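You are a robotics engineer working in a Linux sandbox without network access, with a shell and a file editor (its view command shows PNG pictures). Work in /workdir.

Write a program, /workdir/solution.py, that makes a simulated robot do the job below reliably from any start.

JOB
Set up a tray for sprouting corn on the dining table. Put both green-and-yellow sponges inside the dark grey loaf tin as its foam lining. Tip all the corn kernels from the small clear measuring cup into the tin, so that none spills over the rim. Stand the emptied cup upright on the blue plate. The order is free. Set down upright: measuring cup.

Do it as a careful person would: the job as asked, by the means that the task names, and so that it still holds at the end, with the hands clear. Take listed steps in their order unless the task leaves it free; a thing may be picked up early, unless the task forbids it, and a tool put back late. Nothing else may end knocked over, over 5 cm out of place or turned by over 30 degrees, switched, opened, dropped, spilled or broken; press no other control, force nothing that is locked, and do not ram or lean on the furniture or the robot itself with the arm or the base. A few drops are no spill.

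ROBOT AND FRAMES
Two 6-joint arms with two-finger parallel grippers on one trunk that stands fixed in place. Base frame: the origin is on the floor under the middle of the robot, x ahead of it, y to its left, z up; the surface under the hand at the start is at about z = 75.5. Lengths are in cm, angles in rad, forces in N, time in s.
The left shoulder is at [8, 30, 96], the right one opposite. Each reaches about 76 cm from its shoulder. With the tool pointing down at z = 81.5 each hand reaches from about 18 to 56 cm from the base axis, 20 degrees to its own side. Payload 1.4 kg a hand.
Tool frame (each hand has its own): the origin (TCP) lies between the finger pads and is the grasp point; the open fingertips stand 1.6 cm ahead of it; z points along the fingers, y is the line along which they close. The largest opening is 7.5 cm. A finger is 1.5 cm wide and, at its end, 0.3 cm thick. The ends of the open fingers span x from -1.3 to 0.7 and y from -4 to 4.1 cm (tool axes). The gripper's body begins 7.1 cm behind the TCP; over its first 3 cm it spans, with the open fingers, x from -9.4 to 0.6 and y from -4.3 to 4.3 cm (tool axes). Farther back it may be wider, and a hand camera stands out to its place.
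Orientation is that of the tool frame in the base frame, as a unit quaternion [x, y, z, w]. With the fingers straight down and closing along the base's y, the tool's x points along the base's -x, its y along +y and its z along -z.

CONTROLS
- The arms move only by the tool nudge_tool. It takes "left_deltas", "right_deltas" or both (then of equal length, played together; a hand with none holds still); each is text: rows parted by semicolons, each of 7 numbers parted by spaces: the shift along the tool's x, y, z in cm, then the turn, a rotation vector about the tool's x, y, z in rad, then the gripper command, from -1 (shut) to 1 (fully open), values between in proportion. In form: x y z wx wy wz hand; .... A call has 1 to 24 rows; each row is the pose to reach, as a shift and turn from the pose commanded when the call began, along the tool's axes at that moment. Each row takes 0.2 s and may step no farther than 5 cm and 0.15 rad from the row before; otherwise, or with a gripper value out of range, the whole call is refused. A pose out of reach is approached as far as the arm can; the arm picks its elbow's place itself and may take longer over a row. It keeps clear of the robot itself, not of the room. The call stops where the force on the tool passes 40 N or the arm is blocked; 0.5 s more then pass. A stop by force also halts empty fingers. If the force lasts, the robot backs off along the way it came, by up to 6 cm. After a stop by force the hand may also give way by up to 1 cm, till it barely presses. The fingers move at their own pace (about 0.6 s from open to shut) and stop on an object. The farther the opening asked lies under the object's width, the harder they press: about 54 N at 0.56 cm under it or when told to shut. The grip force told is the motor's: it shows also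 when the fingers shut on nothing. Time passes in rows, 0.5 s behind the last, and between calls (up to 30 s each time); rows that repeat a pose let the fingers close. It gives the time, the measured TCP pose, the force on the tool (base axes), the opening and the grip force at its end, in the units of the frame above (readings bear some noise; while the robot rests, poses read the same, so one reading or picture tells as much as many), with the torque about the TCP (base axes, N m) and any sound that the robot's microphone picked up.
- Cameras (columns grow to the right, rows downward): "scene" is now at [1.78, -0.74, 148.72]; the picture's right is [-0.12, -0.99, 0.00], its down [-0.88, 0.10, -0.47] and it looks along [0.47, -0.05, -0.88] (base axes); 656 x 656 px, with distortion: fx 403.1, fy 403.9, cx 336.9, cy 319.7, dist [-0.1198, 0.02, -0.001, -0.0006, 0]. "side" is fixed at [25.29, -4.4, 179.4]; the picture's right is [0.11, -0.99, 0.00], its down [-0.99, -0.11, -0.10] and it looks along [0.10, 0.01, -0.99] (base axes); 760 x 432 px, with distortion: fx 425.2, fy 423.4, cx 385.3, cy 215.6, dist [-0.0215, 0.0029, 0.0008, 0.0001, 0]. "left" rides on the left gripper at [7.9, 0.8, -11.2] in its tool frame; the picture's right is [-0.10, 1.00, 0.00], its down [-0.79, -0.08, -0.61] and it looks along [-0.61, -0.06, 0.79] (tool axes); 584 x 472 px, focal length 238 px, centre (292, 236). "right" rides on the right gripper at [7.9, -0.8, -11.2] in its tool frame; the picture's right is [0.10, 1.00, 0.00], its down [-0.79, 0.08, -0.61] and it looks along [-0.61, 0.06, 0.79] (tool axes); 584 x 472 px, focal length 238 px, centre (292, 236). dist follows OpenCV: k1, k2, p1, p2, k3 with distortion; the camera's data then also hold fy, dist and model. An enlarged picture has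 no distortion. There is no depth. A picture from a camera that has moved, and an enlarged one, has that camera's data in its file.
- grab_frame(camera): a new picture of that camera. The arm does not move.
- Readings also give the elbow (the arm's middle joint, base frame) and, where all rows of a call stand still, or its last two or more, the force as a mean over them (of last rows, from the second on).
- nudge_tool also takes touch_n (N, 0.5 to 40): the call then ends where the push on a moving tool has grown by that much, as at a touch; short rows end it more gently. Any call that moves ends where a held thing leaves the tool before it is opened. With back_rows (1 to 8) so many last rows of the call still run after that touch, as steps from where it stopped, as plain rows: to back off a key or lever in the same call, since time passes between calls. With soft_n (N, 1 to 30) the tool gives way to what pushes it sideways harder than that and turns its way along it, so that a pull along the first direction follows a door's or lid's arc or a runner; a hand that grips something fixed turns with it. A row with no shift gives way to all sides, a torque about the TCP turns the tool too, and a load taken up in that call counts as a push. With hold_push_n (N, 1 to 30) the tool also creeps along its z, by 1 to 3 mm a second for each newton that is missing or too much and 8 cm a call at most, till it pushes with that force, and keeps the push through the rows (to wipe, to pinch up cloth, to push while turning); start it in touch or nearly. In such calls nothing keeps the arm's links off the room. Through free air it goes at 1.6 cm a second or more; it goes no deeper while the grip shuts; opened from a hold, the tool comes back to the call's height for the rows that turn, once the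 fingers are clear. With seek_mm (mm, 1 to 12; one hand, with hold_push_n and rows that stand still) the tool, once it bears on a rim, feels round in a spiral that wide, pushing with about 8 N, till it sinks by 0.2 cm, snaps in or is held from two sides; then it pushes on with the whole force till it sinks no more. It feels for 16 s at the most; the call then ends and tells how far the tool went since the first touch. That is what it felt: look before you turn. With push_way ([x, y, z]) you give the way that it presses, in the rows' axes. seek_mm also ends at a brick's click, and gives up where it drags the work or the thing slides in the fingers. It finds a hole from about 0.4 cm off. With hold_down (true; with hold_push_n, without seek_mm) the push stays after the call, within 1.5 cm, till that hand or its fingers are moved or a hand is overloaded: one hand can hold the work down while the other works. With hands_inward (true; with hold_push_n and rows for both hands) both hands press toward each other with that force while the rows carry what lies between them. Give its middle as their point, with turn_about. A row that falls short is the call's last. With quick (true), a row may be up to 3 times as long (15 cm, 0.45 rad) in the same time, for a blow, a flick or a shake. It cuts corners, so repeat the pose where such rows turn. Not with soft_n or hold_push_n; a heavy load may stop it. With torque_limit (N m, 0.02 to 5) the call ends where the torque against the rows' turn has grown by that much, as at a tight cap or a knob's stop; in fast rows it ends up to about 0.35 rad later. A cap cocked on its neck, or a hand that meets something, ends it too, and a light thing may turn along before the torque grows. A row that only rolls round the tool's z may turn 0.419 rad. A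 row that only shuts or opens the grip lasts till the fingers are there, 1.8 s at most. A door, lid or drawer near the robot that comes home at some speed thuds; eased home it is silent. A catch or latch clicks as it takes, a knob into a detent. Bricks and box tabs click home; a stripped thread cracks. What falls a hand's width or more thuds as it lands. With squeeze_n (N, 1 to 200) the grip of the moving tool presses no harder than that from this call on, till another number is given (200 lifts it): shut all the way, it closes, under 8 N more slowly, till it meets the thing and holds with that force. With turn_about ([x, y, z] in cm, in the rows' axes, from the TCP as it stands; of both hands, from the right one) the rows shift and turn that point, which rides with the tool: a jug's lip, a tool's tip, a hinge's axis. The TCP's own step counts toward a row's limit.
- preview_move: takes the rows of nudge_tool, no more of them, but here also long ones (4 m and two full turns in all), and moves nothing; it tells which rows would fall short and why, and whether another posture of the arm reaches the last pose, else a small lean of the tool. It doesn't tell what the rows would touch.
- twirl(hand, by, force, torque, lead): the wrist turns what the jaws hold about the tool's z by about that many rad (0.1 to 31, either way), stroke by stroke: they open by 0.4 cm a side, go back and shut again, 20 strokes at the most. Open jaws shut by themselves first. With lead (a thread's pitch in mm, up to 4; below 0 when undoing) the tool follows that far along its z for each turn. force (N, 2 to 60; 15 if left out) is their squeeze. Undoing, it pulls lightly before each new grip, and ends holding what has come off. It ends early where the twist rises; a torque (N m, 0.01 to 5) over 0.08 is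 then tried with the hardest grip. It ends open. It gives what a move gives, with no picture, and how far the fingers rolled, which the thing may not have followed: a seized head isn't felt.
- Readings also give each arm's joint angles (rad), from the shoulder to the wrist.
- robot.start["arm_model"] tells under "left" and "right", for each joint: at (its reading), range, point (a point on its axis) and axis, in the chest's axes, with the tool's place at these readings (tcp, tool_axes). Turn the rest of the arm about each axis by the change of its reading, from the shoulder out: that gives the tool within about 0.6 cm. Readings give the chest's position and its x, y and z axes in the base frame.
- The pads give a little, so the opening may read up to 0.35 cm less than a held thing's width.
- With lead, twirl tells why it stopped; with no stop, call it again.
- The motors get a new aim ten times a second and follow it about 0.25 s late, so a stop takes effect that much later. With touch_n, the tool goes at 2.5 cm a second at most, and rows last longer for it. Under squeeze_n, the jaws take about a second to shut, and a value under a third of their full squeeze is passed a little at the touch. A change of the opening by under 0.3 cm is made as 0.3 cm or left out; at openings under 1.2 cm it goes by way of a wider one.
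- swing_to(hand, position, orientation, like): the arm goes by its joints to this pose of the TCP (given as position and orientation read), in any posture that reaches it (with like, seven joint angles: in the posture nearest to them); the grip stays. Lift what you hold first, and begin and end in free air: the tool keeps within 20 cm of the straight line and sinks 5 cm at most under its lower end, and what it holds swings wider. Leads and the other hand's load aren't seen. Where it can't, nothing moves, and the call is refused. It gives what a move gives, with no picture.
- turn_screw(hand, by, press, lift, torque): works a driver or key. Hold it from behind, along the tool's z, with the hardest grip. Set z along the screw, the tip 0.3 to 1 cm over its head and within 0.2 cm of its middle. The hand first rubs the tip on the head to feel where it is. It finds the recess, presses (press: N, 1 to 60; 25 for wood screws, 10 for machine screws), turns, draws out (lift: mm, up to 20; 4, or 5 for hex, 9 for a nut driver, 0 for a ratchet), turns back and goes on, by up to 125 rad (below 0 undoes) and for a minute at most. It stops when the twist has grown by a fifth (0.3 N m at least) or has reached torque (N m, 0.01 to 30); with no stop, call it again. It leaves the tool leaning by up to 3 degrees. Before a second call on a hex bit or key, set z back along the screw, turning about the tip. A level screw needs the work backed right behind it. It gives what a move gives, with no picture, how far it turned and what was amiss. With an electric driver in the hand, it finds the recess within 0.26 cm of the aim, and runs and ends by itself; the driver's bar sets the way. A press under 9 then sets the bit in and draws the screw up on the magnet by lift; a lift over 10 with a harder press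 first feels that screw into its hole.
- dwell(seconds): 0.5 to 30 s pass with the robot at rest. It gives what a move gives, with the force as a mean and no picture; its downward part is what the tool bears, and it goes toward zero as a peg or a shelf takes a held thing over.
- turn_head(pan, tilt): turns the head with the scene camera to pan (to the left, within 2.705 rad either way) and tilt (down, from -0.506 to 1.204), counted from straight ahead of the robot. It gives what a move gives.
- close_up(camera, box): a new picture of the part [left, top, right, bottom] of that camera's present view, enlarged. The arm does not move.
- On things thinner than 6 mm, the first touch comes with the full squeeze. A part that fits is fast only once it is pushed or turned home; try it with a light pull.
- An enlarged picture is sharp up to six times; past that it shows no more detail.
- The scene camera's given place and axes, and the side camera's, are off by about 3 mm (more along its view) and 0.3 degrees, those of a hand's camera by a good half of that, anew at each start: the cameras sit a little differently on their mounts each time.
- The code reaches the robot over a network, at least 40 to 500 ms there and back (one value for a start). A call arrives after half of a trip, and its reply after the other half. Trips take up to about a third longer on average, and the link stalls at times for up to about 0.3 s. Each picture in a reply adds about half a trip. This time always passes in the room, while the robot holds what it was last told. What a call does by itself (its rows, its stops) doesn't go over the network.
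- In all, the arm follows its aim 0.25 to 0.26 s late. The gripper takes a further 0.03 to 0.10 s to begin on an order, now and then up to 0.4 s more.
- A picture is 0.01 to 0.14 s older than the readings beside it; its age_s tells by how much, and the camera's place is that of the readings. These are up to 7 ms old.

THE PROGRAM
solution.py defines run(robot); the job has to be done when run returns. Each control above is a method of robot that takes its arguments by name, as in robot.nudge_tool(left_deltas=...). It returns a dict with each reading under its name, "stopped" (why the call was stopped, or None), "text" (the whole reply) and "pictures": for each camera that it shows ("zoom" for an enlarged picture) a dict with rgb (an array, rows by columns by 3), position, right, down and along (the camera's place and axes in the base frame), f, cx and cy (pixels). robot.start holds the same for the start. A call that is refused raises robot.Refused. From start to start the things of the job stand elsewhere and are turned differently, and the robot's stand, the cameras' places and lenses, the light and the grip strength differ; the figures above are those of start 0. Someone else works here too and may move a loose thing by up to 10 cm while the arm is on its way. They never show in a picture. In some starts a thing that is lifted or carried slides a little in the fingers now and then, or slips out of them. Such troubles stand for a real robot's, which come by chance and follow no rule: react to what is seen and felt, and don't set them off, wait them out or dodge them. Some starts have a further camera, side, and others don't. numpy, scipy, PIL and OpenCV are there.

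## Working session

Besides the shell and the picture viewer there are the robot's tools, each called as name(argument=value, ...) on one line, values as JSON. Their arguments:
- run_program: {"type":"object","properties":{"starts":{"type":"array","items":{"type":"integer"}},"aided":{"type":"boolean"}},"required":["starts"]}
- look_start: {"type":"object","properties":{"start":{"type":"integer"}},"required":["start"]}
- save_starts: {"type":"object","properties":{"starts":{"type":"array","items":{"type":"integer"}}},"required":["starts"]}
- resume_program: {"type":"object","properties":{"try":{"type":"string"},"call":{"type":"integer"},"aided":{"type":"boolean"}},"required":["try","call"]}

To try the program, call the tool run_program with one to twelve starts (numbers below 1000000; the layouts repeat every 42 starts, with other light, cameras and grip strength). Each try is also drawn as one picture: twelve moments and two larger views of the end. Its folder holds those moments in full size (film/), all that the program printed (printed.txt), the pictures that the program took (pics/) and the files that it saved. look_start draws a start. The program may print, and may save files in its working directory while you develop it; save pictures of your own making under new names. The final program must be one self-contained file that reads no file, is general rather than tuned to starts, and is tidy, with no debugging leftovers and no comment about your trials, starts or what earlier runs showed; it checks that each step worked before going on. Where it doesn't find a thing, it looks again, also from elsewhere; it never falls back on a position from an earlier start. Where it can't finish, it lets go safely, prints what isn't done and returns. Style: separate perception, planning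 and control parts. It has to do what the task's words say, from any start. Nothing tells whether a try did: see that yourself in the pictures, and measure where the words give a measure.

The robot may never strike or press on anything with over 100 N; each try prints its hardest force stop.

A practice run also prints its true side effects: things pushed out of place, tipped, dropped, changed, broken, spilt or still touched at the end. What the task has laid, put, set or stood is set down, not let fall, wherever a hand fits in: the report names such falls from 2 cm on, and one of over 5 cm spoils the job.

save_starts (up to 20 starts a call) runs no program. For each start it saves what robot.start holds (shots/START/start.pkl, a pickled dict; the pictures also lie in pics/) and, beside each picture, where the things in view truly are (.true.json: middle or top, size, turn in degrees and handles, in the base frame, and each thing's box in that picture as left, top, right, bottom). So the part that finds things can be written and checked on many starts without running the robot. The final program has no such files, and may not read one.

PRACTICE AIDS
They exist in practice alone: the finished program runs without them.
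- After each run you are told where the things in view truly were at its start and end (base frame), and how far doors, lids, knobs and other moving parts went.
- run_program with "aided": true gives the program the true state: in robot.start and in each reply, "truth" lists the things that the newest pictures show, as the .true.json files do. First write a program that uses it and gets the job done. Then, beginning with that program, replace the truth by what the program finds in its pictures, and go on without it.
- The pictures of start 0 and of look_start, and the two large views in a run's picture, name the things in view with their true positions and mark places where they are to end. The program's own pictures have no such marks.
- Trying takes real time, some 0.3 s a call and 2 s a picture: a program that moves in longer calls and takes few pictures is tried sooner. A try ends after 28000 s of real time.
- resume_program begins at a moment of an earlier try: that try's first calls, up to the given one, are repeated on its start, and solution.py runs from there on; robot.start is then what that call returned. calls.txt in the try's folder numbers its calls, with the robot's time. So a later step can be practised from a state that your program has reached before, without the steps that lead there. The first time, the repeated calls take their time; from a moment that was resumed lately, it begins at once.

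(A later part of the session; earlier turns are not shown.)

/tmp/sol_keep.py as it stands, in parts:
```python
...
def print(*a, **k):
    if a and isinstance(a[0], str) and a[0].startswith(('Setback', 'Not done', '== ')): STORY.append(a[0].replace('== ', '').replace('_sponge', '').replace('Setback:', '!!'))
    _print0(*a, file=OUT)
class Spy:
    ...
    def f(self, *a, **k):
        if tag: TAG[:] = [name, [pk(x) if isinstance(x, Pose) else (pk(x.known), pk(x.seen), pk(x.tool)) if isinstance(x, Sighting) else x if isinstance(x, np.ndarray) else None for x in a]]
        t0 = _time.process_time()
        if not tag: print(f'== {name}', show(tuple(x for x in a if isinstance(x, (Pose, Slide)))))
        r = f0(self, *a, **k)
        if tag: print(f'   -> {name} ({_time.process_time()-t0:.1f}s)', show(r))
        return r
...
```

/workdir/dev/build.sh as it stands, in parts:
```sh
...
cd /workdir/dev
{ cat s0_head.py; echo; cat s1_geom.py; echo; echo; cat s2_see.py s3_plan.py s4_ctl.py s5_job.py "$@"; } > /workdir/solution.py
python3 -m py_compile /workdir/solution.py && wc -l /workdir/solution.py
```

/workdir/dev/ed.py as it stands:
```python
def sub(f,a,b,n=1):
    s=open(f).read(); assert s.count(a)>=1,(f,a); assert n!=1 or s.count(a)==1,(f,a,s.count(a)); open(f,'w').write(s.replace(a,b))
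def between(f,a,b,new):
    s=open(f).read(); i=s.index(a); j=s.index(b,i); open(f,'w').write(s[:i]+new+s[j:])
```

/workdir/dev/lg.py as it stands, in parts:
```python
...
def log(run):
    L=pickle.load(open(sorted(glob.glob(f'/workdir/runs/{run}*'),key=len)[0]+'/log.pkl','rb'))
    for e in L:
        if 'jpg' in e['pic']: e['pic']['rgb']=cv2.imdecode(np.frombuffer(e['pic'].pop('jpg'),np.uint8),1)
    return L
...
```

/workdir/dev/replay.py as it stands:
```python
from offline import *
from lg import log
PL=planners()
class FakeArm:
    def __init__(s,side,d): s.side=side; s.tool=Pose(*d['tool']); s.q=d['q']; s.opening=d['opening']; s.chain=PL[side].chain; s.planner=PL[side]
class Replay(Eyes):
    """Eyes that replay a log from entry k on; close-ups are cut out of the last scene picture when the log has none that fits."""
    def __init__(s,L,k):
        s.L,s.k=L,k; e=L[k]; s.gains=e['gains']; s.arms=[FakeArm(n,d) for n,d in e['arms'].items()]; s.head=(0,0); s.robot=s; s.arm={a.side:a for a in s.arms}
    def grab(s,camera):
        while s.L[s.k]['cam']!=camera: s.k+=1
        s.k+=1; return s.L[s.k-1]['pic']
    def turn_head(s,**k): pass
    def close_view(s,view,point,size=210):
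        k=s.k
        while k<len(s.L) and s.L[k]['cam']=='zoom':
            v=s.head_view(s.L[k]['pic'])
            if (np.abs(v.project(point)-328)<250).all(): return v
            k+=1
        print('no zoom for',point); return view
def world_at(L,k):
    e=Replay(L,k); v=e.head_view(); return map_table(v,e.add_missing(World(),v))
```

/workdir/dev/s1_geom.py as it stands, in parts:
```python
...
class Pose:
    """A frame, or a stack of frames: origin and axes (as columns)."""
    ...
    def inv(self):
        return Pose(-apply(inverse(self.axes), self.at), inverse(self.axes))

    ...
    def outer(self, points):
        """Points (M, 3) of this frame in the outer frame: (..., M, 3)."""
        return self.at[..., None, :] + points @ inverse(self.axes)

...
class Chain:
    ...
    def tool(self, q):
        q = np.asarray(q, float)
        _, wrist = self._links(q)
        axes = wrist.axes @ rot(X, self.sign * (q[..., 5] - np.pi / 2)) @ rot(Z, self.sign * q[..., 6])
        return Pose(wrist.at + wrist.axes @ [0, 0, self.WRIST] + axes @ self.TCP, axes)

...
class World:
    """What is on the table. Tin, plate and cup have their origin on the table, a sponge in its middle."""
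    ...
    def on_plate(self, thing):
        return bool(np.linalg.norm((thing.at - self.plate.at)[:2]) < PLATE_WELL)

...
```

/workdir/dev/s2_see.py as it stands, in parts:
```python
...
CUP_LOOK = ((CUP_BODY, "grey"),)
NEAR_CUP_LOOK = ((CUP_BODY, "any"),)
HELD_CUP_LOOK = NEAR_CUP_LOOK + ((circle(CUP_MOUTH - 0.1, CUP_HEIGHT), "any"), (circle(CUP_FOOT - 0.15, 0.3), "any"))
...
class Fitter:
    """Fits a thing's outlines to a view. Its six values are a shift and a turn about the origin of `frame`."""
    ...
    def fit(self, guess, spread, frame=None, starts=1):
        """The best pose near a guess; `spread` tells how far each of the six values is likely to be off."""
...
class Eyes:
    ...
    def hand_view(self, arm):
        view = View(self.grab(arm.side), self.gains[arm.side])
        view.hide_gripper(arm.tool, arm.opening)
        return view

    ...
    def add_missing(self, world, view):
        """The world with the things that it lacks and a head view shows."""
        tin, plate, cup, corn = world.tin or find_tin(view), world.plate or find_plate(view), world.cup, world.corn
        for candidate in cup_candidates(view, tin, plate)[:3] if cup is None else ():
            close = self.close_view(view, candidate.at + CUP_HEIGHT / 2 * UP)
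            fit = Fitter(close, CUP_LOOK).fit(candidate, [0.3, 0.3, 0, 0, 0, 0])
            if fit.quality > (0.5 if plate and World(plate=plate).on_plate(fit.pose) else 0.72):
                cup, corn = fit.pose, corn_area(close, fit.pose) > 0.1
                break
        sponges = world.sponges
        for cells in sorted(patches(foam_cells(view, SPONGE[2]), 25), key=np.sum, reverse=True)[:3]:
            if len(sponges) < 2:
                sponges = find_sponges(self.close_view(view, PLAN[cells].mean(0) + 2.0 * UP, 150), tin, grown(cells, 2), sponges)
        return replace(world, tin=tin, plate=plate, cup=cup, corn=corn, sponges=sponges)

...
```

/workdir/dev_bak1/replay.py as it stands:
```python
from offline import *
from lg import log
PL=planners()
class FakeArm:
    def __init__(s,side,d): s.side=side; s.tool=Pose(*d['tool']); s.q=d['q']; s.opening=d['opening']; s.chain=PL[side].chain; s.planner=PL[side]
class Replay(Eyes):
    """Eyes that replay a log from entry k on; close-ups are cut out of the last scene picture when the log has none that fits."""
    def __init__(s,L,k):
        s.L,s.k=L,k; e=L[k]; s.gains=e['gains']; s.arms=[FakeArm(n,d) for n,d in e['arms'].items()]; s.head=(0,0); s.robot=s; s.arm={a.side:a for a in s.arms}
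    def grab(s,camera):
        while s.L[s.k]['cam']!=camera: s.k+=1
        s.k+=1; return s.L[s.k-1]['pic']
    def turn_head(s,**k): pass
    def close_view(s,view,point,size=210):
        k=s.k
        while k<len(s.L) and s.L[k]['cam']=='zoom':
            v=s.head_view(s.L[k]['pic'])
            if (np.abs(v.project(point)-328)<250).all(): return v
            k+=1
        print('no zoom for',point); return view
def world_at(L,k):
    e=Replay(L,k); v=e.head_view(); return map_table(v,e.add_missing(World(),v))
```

View /tmp/a.png

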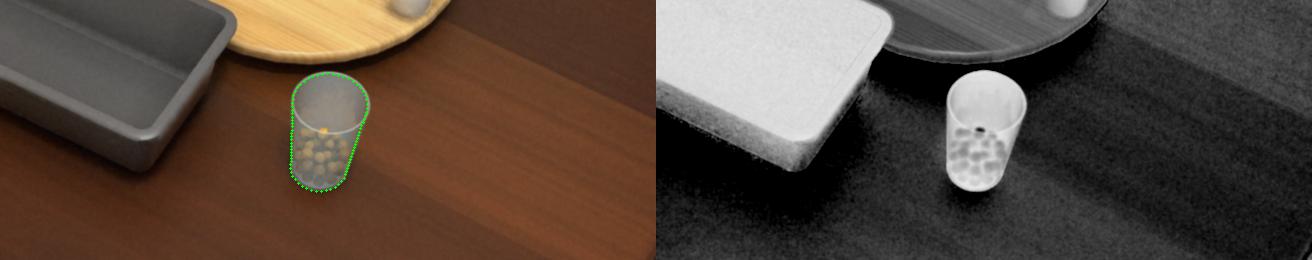

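```bash
cd /workdir/dev; python3 - <<'E'
from ed import *
sub('s2_see.py','''            fit = Fitter(close, CUP_LOOK).fit(candidate, [0.3, 0.3, 0, 0, 0, 0])
            if fit.quality > (0.5 if plate and World(plate=plate).on_plate(fit.pose) else 0.72):''','''            fit = Fitter(close, NEAR_CUP_LOOK).fit(candidate, [0.3, 0.3, 0, 0, 0, 0])
            if fit.quality > (0.5 if plate and World(plate=plate).on_plate(fit.pose) else 0.76):''')
E
cat > t32.py <<'E'
from replay import *
import glob,os
for p in sorted(glob.glob('/workdir/runs/02[5-9]*/log.pkl')):
    run=p.split('/')[-2]; L=log(run); o=[]
    for k,e in enumerate(L):
        if e['tag']!='held_cup': continue
        R=Replay(L,k); arm=R.arm[e['cam']]; held=Pose(*e['args'][1]); v=R.hand_view(arm)
        F=Fitter(v,HELD_CUP_LOOK)
        a=F.fit(arm.tool@held,R.CUP_SLIP,arm.tool,8); b=F.fit(arm.tool@held,0.4*R.CUP_SLIP,arm.tool,4)
        t=[t for t in e['truth'] if t['name']=='measuring beaker'][0]
        def d(f):
            g=arm.tool@held; m=g.inv()@f.pose; c=m.outer(np.array([[0,0,5.3]]))[0]-[0,0,5.3]
            return f'{c[0]:+.1f},{c[2]:+.1f},{np.degrees(Rotation.from_matrix(m.axes).as_rotvec()[1]):+.0f} s{f.support:.2f}'
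        o.append(f"[{d(a)} / {b.support:.2f} t{t['tilt']} dz{t['centre'][2]-(arm.tool@held).at[2]-3.75:+.1f}]")
    if o: print(run[4:],'p%+.0f'%(np.sign(held.axes[0,2])),' '.join(o))
E
python3 t32.py
```

```text
start17 p+1 [+0.3,+0.3,+2 s0.88 / 0.86 t1 dz+0.2] [+0.4,+0.4,+1 s1.00 / 1.00 t3 dz+0.3] [+0.3,+0.2,+0 s0.99 / 0.99 t3 dz+0.3]
start45 p+1 [+0.1,+0.5,+2 s0.89 / 0.80 t1 dz-0.3] [+0.1,+0.6,+3 s1.00 / 0.98 t2 dz-0.3] [+0.2,+0.4,+4 s0.89 / 0.86 t2 dz-0.2]
start47 p-1 [-0.5,-0.6,-9 s0.71 / 0.65 t5 dz-0.6] [-0.1,+0.4,-8 s0.78 / 0.43 t7 dz+0.6] [+0.0,+0.4,-7 s0.84 / 0.39 t7 dz+0.5]
start60 p-1 [-0.3,-0.2,-1 s0.67 / 0.62 t1 dz-0.2] [-0.1,-0.2,-2 s0.75 / 0.73 t2 dz-0.4] [-0.5,-0.2,+14 s0.73 / 0.41 t2 dz+0.3] [-0.4,+0.0,-1 s0.75 / 0.70 t1 dz-0.0] [-0.4,+0.1,-1 s0.78 / 0.69 t4 dz-0.2] [-0.4,+0.1,-2 s0.64 / 0.55 t3 dz+0.1]
start66 p+1 [-0.0,+0.4,+0 s0.91 / 0.86 t0 dz+0.5] [-0.2,+0.4,-2 s1.00 / 1.00 t3 dz+0.7] [-0.3,-0.2,-3 s0.91 / 0.91 t3 dz-0.3]
start67 p+1 [+0.2,+0.2,+0 s0.95 / 0.80 t1 dz+0.2] [+0.4,+0.6,+2 s1.00 / 0.94 t1 dz+0.5] [+0.2,+0.9,+1 s0.97 / 0.72 t4 dz+1.0]
start68 p-1 [-0.2,-0.0,+6 s0.58 / 0.58 t2 dz-0.0] [-0.3,+0.1,-1 s0.62 / 0.61 t3 dz+0.4] [-0.1,-0.1,+13 s0.61 / 0.47 t2 dz+0.5]
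start82 p+1 [+0.2,+0.9,+2 s0.89 / 0.72 t1 dz+0.0] [+0.3,+0.5,+1 s1.00 / 0.98 t3 dz+0.1] [+0.2,+0.5,-0 s1.00 / 1.00 t4 dz+0.2]
start43 p+1 [-0.1,+0.3,-2 s0.82 / 0.78 t1 dz+1.0] [+0.1,+0.5,-1 s1.00 / 1.00 t2 dz+0.8] [-0.0,-0.0,-2 s0.97 / 0.97 t1 dz+0.9]
start44 p-1 [-0.1,+0.0,+0 s0.65 / 0.57 t1 dz+0.6] [-0.1,+0.1,-0 s0.64 / 0.64 t5 dz+0.7] [-0.1,+0.1,-1 s0.75 / 0.71 t3 dz+0.2]
start46 p-1 [-0.4,+0.1,+6 s0.58 / 0.50 t2 dz-0.5] [-0.5,+0.3,-3 s0.82 / 0.82 t4 dz+1.1] [-0.5,+0.2,-4 s0.83 / 0.78 t3 dz+0.6]
start48 p-1 [-0.1,-0.1,+13 s0.64 / 0.60 t2 dz+0.7] [+0.1,+0.0,+13 s0.67 / 0.58 t5 dz-0.3] [-0.6,+0.1,+4 s0.69 / 0.66 t4 dz+0.7]
start50 p+1 [+0.1,+0.3,+1 s0.84 / 0.80 t2 dz-0.5] [+0.2,+0.5,+2 s0.96 / 0.96 t2 dz-0.6] [+0.3,+0.6,+3 s0.92 / 0.83 t1 dz-0.4]
start51 p-1 [-0.1,-0.1,-1 s0.56 / 0.57 t1 dz+0.0] [-0.3,-0.0,-1 s0.64 / 0.66 t0 dz+0.1] [-0.2,-0.0,-1 s0.78 / 0.78 t1 dz-0.2]
start52 p+1 [+0.1,+0.6,+3 s0.85 / 0.91 t1 dz-0.6] [+0.1,+0.5,+1 s1.00 / 1.00 t1 dz-0.5] [-0.0,+0.0,+1 s0.94 / 0.95 t0 dz-0.6]
start53 p-1 [+0.3,+0.1,-0 s0.63 / 0.62 t2 dz-0.9] [-0.3,-0.1,-1 s0.63 / 0.64 t5 dz-0.6] [-0.4,-0.1,-3 s0.84 / 0.83 t1 dz-0.9]
```

```bash
cd /workdir/dev; wc -l s*.py d_aid.py; cat build.sh; cat s4_ctl.py
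```

```text
    16 s0_head.py
   319 s1_geom.py
   182 s2_old.py
   550 s2_see.py
   473 s3_plan.py
   152 s4_ctl.py
   300 s5_job.py
     6 sv.py
    86 d_aid.py
  2084 total
#!/bin/bash
cd /workdir/dev
{ cat s0_head.py; echo; cat s1_geom.py; echo; echo; cat s2_see.py s3_plan.py s4_ctl.py s5_job.py "$@"; } > /workdir/solution.py
python3 -m py_compile /workdir/solution.py && wc -l /workdir/solution.py


# ======================================================================================
# Control
# ======================================================================================

class Setback(Exception):
    """A step did not work out; the job looks again and plans anew."""


def difference(goal, pose):
    """The shift and turn, in base axes, that lead from a pose to a goal."""
    return np.r_[goal.at - pose.at, Rotation.from_matrix(goal.axes @ pose.axes.T).as_rotvec()]


def legs(path, step, turn):
    """The lengths of a path's legs, in rows of at most `step` cm and `turn` rad."""
    turns = Rotation.from_matrix(path.axes)
    return np.maximum(np.linalg.norm(np.diff(path.at, axis=0), axis=1) / step, (turns[1:] * turns[:-1].inv()).magnitude() / turn)


def poses_along(path, lengths, shares):
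    """The poses at the given shares of a path whose legs have these lengths."""
    progress = np.r_[0.0, np.cumsum(lengths + 1e-6)]
    stops = np.minimum(shares, 1.0) * progress[-1]
    at = np.stack([np.interp(stops, progress, values) for values in path.at.T], -1)
    return Pose(at, Slerp(progress, Rotation.from_matrix(path.axes))(stops).as_matrix())


def rows_along(chain, path, step, turn):
    """Poses along a path, one for each row: within reach, with no joint racing, and eased at both ends."""
    lengths = legs(path, step, turn)
    q = chain.attainable(poses_along(path, lengths, np.linspace(0, 1, 2 + int(8 * lengths.sum()))))
    path = chain.tool(q)
    lengths = np.maximum(legs(path, step, turn), np.abs(np.diff(q, axis=0)).max(1) / (1.3 * turn))
    rows = np.arange(np.ceil(lengths.sum() + 1.6))
    speeds = np.minimum(np.minimum(rows, rows[::-1]) + 1, 2.5)
    return poses_along(path, lengths, np.cumsum(speeds) / speeds.sum())


class Arm:
    """Drives one arm. `tool` is where the hand is read to be, `aim` where it has been told to be."""
    FAST, STEADY, SLOW, POURING = (4.5, 0.12), (2.5, 0.1), (1.0, 0.05), (1.0, 0.035)   # cm and rad a row
    MOST_OFFSET = np.array([2.0, 2.0, 2.5, 0.08, 0.08, 0.08])

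    def __init__(self, robot, side):
        self.robot, self.side = robot, side
        self.chain = Chain(side, robot.start["arm_model"][side], np.array(robot.start["chest position"], float))
        self.planner = Planner(self.chain)
        self.read(robot.start)
        self.aim, self.jaws, self.parked = self.tool, 1.0, False
        self.trail = []       # the aims since the jaws last moved

    def read(self, reply):
        def value(name):
            return np.array(reply[f"{self.side}_{name}"], float)

        self.tool = Pose(value("position"), Rotation.from_quat(value("orientation")).as_matrix())
        self.q = value("joint angles")
        self.opening, self.squeeze = float(value("gripper_width")), float(value("gripper_force"))

    def _play(self, poses, **options):
        """Run the poses as rows, in as many calls as it takes."""
        while len(poses):
            local = self.aim.inv() @ poses[:24]
            rows = np.c_[local.at, Rotation.from_matrix(local.axes).as_rotvec(), np.full(len(local), self.jaws)]
            jumps = np.flatnonzero(np.linalg.norm(np.diff(rows[:, 3:6], axis=0), axis=1) > 0.148)
            count = jumps[0] + 1 if len(jumps) else len(rows)
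            text = "; ".join(" ".join(f"{value:.4f}" for value in row) for row in rows[:count])
            try:
                reply = self.robot.nudge_tool(**{f"{self.side}_deltas": text}, **options)
            except self.robot.Refused as refusal:
                raise Setback(f"a move was refused: {refusal}") from refusal
            self.read(reply)
            if reply["stopped"]:
                self.aim = self.tool
                raise Setback(f"the {self.side} arm was stopped: {reply['stopped']}")
            self.trail.append(poses[:count])
            self.aim, poses = poses[count - 1], poses[count:]

    def move(self, *parts, pace=STEADY):
        """Command the hand through poses or stacks of poses."""
        self._play(rows_along(self.chain, Pose.chain([self.aim, *parts]), *pace))

    def track(self, *parts, pace=STEADY):
        """Like move, but making up for the sag and lag that the hand has now."""
        offset = np.clip(difference(self.aim, self.tool), -self.MOST_OFFSET, self.MOST_OFFSET)
        path = Pose.chain(parts)
        self.move(Pose(path.at + offset[:3], Rotation.from_rotvec(offset[3:]).as_matrix() @ path.axes), pace=pace)

    def settle(self, goal, tolerance=0.25, tries=3, pace=STEADY):
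        """Bring the hand to a pose by its readings; tells by how much it still misses."""
        for _ in range(tries):
            self.track(goal, pace=pace)
            error = difference(goal, self.tool)
            miss = max(np.linalg.norm(error[:3]), 8.0 * np.linalg.norm(error[3:]))
            if miss < tolerance:
                break
        return miss

    @property
    def borne(self):
        """How far the hand stays above its aim."""
        return self.tool.at[2] - self.aim.at[2]

    def lower_to_rest(self, depth):
        """Lower the hand till its load is borne and it stays behind, then ease off; tells whether that came to pass."""
        lag = max(self.borne, 0.3)
        for _ in range(int(np.ceil(depth / 0.8))):
            self.move(self.aim.moved(-0.8 * UP), pace=self.SLOW)
            pressed = self.borne - lag
            if pressed > 0.9:
                self.move(self.aim.moved(pressed * UP), pace=self.SLOW)
                return True
        return False

    def set_jaws(self, opening, squeeze=None):
        jaws = 2.0 * opening / OPENING - 1.0
        if jaws != self.jaws:
            self.jaws, self.trail = jaws, []
            self._play(self.aim[None], **({} if squeeze is None else {"squeeze_n": squeeze}))

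    @property
    def holds_something(self):
        return self.jaws < 0.5 and self.opening > 1.5 and self.squeeze > 1.0

    def retrace(self):
        """Go back to where the jaws last moved."""
        self.move(*(poses[::-1] for poses in self.trail[::-1]))

    def wait(self, seconds):
        self.read(self.robot.dwell(seconds=seconds))

    def rise(self, height, pace=STEADY):
        self.move(self.planner.raised(self.tool, height), pace=pace)

    def travel(self, world, goal, hull, pace=FAST):
        """Go to a tool pose through free air."""
        way = self.planner.route(world, self.q, self.chain.joints(goal)[0], hull)
        self.move(self.chain.tool(way[:-1]), goal, pace=pace)
        self.parked = False

    def fold(self):
        """From the start, draw the hand in and fold the arm up in its own plane."""
        way = np.concatenate([np.linspace(self.q, TUCK, 8)[1:], np.linspace(TUCK, REST, 8)[1:]])
        self.move(self.chain.tool(way), pace=self.FAST)
        self.parked = True

    def park(self, world):
        if not self.parked:
            self.travel(world, self.chain.tool(REST), hand_hull(self.opening))
            self.parked = True
```

```bash
cd /workdir/dev; cat s5_job.py
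```

```text
# ======================================================================================
# The job
# ======================================================================================

SPONGE_PINCH = 5.0        # opening of the jaws
CUP_SQUEEZE = 15.0        # N


def expect(value, complaint):
    if value is None or value is False:
        raise Setback(complaint)
    return value


def in_place(sighting, name):
    expect(sighting is not None and not sighting.moved, f"{name} is not where it was")
    return sighting


class Job:
    def __init__(self, robot):
        self.arms = {side: Arm(robot, side) for side in ("left", "right")}
        self.planners = {side: arm.planner for side, arm in self.arms.items()}
        self.eyes = Eyes(robot, list(self.arms.values()))
        self.world = World()
        self.slides = 0       # since a sponge was last carried

    def do(self):
        """Survey the table and do the next step, till all is done or the tries for it are used up."""
        tries = {self.topple_sponge: 5, self.advance_sponge: 14, self.empty_cup: 4}
        for arm in self.arms.values():
            arm.fold()
        for _ in range(sum(tries.values()) + 3):
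            try:
                self.survey()
                step = next((step for step in self.open_steps() if tries[step]), None)
                if step is None:
                    break
                tries[step] -= 1
                step()
            except Setback as why:
                print(f"Setback: {why}.")
                self.let_go()
        for shortcoming in self.shortcomings():
            print(f"Not done: {shortcoming}.")

    def loose_sponges(self):
        """The flat sponges that are not in the tin, the nearest first."""
        loose = [s for s in self.world.sponges if lies_flat(s) and not self.world.in_tin(s)]
        return sorted(loose, key=lambda s: min(p.distance(s.at) for p in self.planners.values()))

    def cup_is_done(self):
        return self.world.on_plate(self.world.cup) and not self.world.corn

    def open_steps(self):
        if self.world.tin and not all(map(lies_flat, self.world.sponges)):
            yield self.topple_sponge
        if self.world.tin and self.loose_sponges():
            yield self.advance_sponge
        if self.world.tin and self.world.cup and self.world.plate and not self.cup_is_done():
            yield self.empty_cup

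    def shortcomings(self):
        texts = {self.topple_sponge: "a sponge does not lie flat", self.advance_sponge: "a sponge is not in the tin",
                 self.empty_cup: "the cup does not stand empty on the plate"}
        return [f"{name} was not found" for name in self.world.missing()] + [texts[step] for step in self.open_steps()]

    def survey(self):
        for arm in self.arms.values():
            arm.park(self.world)
        self.world = self.eyes.survey()
        if self.world.tin and len(self.world.sponges) < 2:
            self.look_round_tin()

    def look_round_tin(self):
        """Look with a hand camera for a sponge that the head cannot see."""
        arm = self.by_distance(self.world.tin.at)[0]
        arm.travel(self.world, expect(arm.planner.lookout(self.world), "no way to look round the tin"), hand_hull(arm.opening))
        self.world = replace(self.world, sponges=self.eyes.sponges_round(arm, self.world))
        arm.park(self.world)

    def let_go(self):
        """Put what is still held back where it was taken, and lift the hands clear."""
        for arm in self.arms.values():
            if not arm.parked:
                with suppress(Setback):
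                    if arm.holds_something:
                        arm.retrace()
                with suppress(Setback):
                    if arm.holds_something:
                        arm.set_jaws(OPENING)
                    arm.rise(HOVER)

    def by_distance(self, place):
        return sorted(self.arms.values(), key=lambda arm: arm.planner.distance(place))

    # ---- sponges ----

    def topple_sponge(self):
        sponge = next(s for s in self.world.sponges if not lies_flat(s))
        side, slide = topple_plan(self.planners, self.world, sponge)
        self.slide_sponge(self.arms[side], sponge, expect(slide, "a standing sponge is out of reach"))

    def advance_sponge(self):
        """Carry a sponge into the tin, or first slide it to where it can be taken."""
        for sponge in self.loose_sponges():
            side, plan = sponge_plan(self.planners, self.world, sponge, 0.3 + 0.4 * self.slides)
            arm = self.arms[side]
            self.slides = self.slides + 1 if isinstance(plan, Slide) else 0
            if isinstance(plan, Slide):
                return self.slide_sponge(arm, sponge, plan)
            if plan is not None:
                return self.lay_sponge(arm, self.take_sponge(arm, sponge, plan))
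        raise Setback("a sponge is out of reach")

    def slide_sponge(self, arm, sponge, slide):
        def sighted(last):
            seen = in_place(self.eyes.sponge(arm, sponge, last) or last, "a sponge")
            return seen, arm.planner.within_reach(seen.corrected(slide.tools))

        arm.set_jaws(0.0)
        arm.travel(self.world, slide.tools[0], hand_hull(0.0))
        seen, tools = sighted(None)
        arm.settle(tools[1].moved(0.0 if slide.from_above else 2.5 * UP), 0.4, 2)
        seen, tools = sighted(seen)
        if slide.from_above:
            for _ in range(3):
                arm.track(tools[2].moved(-DRAG_DEPTH * UP), pace=arm.SLOW)
                seen, tools = sighted(seen)
                if arm.tool.at[2] < tools.at[2, 2] - 0.1 or arm.borne > 2.0:
                    break
            ease = max(arm.borne - DRAG_DEPTH - 1.0, 0.0) * UP
            arm.move(tools[2:].moved(arm.aim.at + ease - tools.at[2]), pace=arm.SLOW)
        else:
            arm.settle(tools[1], 0.4, 2, arm.SLOW)
            seen, tools = sighted(seen)
            for part in (tools[1:4], tools[4:]):
                arm.track(part, pace=arm.SLOW)
            arm.move(arm.tool.moved(1.2 * unit(tools.at[-2] - tools.at[-1])))
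        arm.rise(HOVER)

    def straddle(self, arm, sponge, grip):
        """Lower the open fingers beside a sponge in stages, each only when they are seen to be in line with it."""
        heights, stage = (GRIP_DEPTH + 0.8, GRIP_DEPTH - 0.8, 0.0), 0
        seen = in_place(self.eyes.sponge(arm, sponge), "a sponge")
        for _ in range(8):
            arm.settle(seen.corrected(grip).moved(heights[stage] * UP), 0.3, 1, arm.SLOW if stage else arm.STEADY)
            seen = in_place(self.eyes.sponge(arm, sponge, seen), "a sponge")
            miss = (arm.tool.at - seen.corrected(grip).at) @ seen.upright.axes
            if abs(miss[1]) > (0.3, 0.55, 0.9)[stage]:
                stage = 0
            elif stage < 2:
                stage += 1
            elif miss[2] < 0.6:
                return arm.tool.inv() @ seen.seen
        raise Setback("the fingers did not get round a sponge")

    def take_sponge(self, arm, sponge, grip):
        """Lift a sponge; tells its pose in the hand."""
        arm.set_jaws(OPENING)
        arm.travel(self.world, grip.moved(HOVER * UP), hand_hull(OPENING))
        self.straddle(arm, sponge, grip)
        arm.set_jaws(SPONGE_PINCH)
        self.world = self.world.without(sponge)
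        arm.rise(TIN_HEIGHT + 3.0)
        expect(arm.holds_something, "a sponge did not come up with the hand")
        return expect(self.eyes.held_sponge(arm, grip.inv() @ sponge), "a sponge is not held as it should be")

    def lay_sponge(self, arm, held):
        tin, tool, held = self.bring_to_tin(arm, held)
        spot = tool @ held
        at_rim = TABLE + TIN_HEIGHT + half_height(spot.axes) - spot.at[2]
        for _ in range(3):
            for clearance in (2.0, 0.7):
                arm.settle(tin.corrected(tool).moved((at_rim + clearance) * UP), 0.3, 1)
                tin = in_place(self.eyes.tin(arm, held.outer(SPONGE_BODY), self.world.tin, tin) or tin, "the tin")
            held = self.sponge_now(arm, held)
            tool = tool.moved(spot.at - (tool @ held).at)
            miss = np.abs((arm.tool.at - tin.corrected(tool).at) @ self.world.tin.axes)
            if miss[0] < 0.7 and miss[1] < 0.35:
                break
        arm.settle(tin.corrected(tool).moved(at_rim / 2 * UP), 0.5, 1, arm.SLOW)
        arm.settle(tin.corrected(tool), 0.5, 1, arm.SLOW)
        self.release_sponge(arm, held)

    def sponge_now(self, arm, held):
        expect(arm.holds_something, "the sponge is not in the hand")
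        return self.eyes.held_sponge(arm, held) or held

    def bring_to_tin(self, arm, held):
        """Carry the sponge to above its spot; tells the tin's sighting, the tool pose for letting go, and the hold."""
        for _ in range(3):
            tool = expect(lining_pose(self.planners, arm.side, self.world, held), "no way to lay the sponge as it is held")
            hull = np.concatenate([hand_hull(SPONGE_PINCH), carried(sponge_hull(), held)])
            arm.travel(self.world, arm.planner.raised(tool, TIN_HEIGHT + 2.5)[-1], hull, arm.STEADY)
            planned, held = held, self.sponge_now(arm, held)
            tin = expect(self.eyes.tin(arm, held.outer(SPONGE_BODY), self.world.tin), "the tin is not where it was")
            slip = difference(held, planned)
            if not tin.moved and np.linalg.norm(slip[:3]) < 1.0 and np.linalg.norm(slip[3:]) < deg(10):
                return tin, tool.moved((tool @ planned).at - (tool @ held).at), held
            if tin.moved:
                self.world = self.world.with_tin(levelled(tin.upright, TABLE))
        raise Setback("the tin or the sponge does not stay in place")

    def release_sponge(self, arm, held):
        """Open the jaws as far as the tin's walls allow while the hand rises, and see that the sponge stays behind."""
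        down = arm.aim
        for twist in (0.0, 0.1, -0.1):
            arm.move(Pose(down.at, rot(Z, twist) @ down.axes), pace=arm.SLOW)
            arm.set_jaws(RELEASE_OPENING)
            arm.move(arm.tool.moved(1.8 * UP), pace=arm.SLOW)
            arm.set_jaws(OPENING)
            arm.rise(TIN_HEIGHT, arm.SLOW)
            if not self.eyes.sponge_in_hand(arm, held):
                return
        raise Setback("a sponge sticks between the fingers")

    # ---- cup ----

    def empty_cup(self):
        for arm in self.by_distance(self.world.cup.at):
            _, grip, cup = arm.planner.best_cup_plan(self.world)
            if grip is not None:
                self.take_cup(arm, grip, cup)
                self.pour(arm, grip)
                return self.stand_cup(arm, grip)
        raise Setback("the cup is out of reach")

    def grip_now(self, arm, grip):
        """The grip on the cup: as it was taken, unless the cup is seen to have slid."""
        expect(arm.holds_something, "the cup is not in the hand")
        held = self.eyes.held_cup(arm, grip.inv())
        slip = np.zeros(6) if held is None else difference(held.inv(), grip)
        return held.inv() if np.linalg.norm(slip[:3]) > 1.3 or np.linalg.norm(slip[3:]) > deg(9) else grip

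    def carry_plan(self, arm, plan, grip, complaint):
        """Plan the held cup's next way by its present grip, else by the one it was taken with: that grip and the plan."""
        for grip in (self.grip_now(arm, grip), grip):
            found = plan(self.world, levelled(arm.tool @ grip.inv()), grip)
            if found is not None:
                return grip, *found
        raise Setback(complaint)

    def take_cup(self, arm, grip, cup):
        arm.set_jaws(OPENING)
        arm.travel(self.world, (cup @ grip).moved(9.0 * UP), hand_hull(OPENING))
        seen = in_place(self.eyes.cup(arm, cup), "the cup")
        for height in (5.0, 0.0, 0.0):
            arm.settle(seen.corrected(cup @ grip).moved(height * UP), 0.4, 2)
            seen = in_place(self.eyes.cup(arm, cup, seen), "the cup")
            if np.linalg.norm(seen.corrected(cup @ grip).at - arm.tool.at) < 0.5:
                break
        arm.set_jaws(0.0, CUP_SQUEEZE)
        expect(abs(arm.opening - 4.7) < 0.8, "the fingers did not shut on the cup")
        self.world = replace(self.world, cup=None)
        arm.rise(CARRY_HEIGHT - cup.at[2])

    def pour(self, arm, taken):
        for _ in range(3):
            grip, way, cups = self.carry_plan(arm, arm.planner.best_pour, taken, "no way to pour")
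            arm.move(way @ grip)
            tin = expect(self.eyes.tin(arm, grip.inv().outer(CUP_BODY), self.world.tin), "the tin is not where it was")
            if not tin.moved:
                break
            self.world = self.world.with_tin(levelled(tin.upright, TABLE))
        else:
            raise Setback("the tin does not stay in place")
        tools = levelled(tin.upright, TABLE) @ self.world.tin.inv() @ cups @ grip
        flowing = np.flatnonzero(POUR_TILTS > deg(75))
        arm.track(tools[:flowing[0]])
        for pair in flowing.reshape(-1, 2):
            arm.track(tools[pair], pace=arm.POURING)
        arm.wait(0.5)
        arm.track(tools[[-2, -1, -2, -1, -1]], pace=arm.FAST)
        arm.wait(1.0)
        arm.track(tools[::-1])

    def stand_cup(self, arm, taken):
        for _ in range(3):
            grip, way, cup = self.carry_plan(arm, arm.planner.to_plate, taken, "no way to the plate")
            load = grip.inv().outer(CUP_BODY)
            arm.move(way @ grip)
            plate = expect(self.eyes.plate(arm, load, self.world.plate), "the plate is not where it was")
            if not plate.moved:
                break
            self.world = replace(self.world, plate=levelled(plate.upright, TABLE))
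        else:
            raise Setback("the plate does not stay in place")
        arm.settle(plate.corrected(cup @ grip).moved(4.0 * UP), 0.5, 2)
        plate = in_place(self.eyes.plate(arm, load, self.world.plate, plate) or plate, "the plate")
        arm.settle(plate.corrected(cup @ self.grip_now(arm, taken)).moved(1.3 * UP), 0.5, 1, arm.SLOW)
        expect(arm.lower_to_rest(4.5), "the cup did not come to rest on the plate")
        arm.set_jaws(OPENING)
        arm.rise(9.0)


def run(robot):
    Job(robot).do()
```

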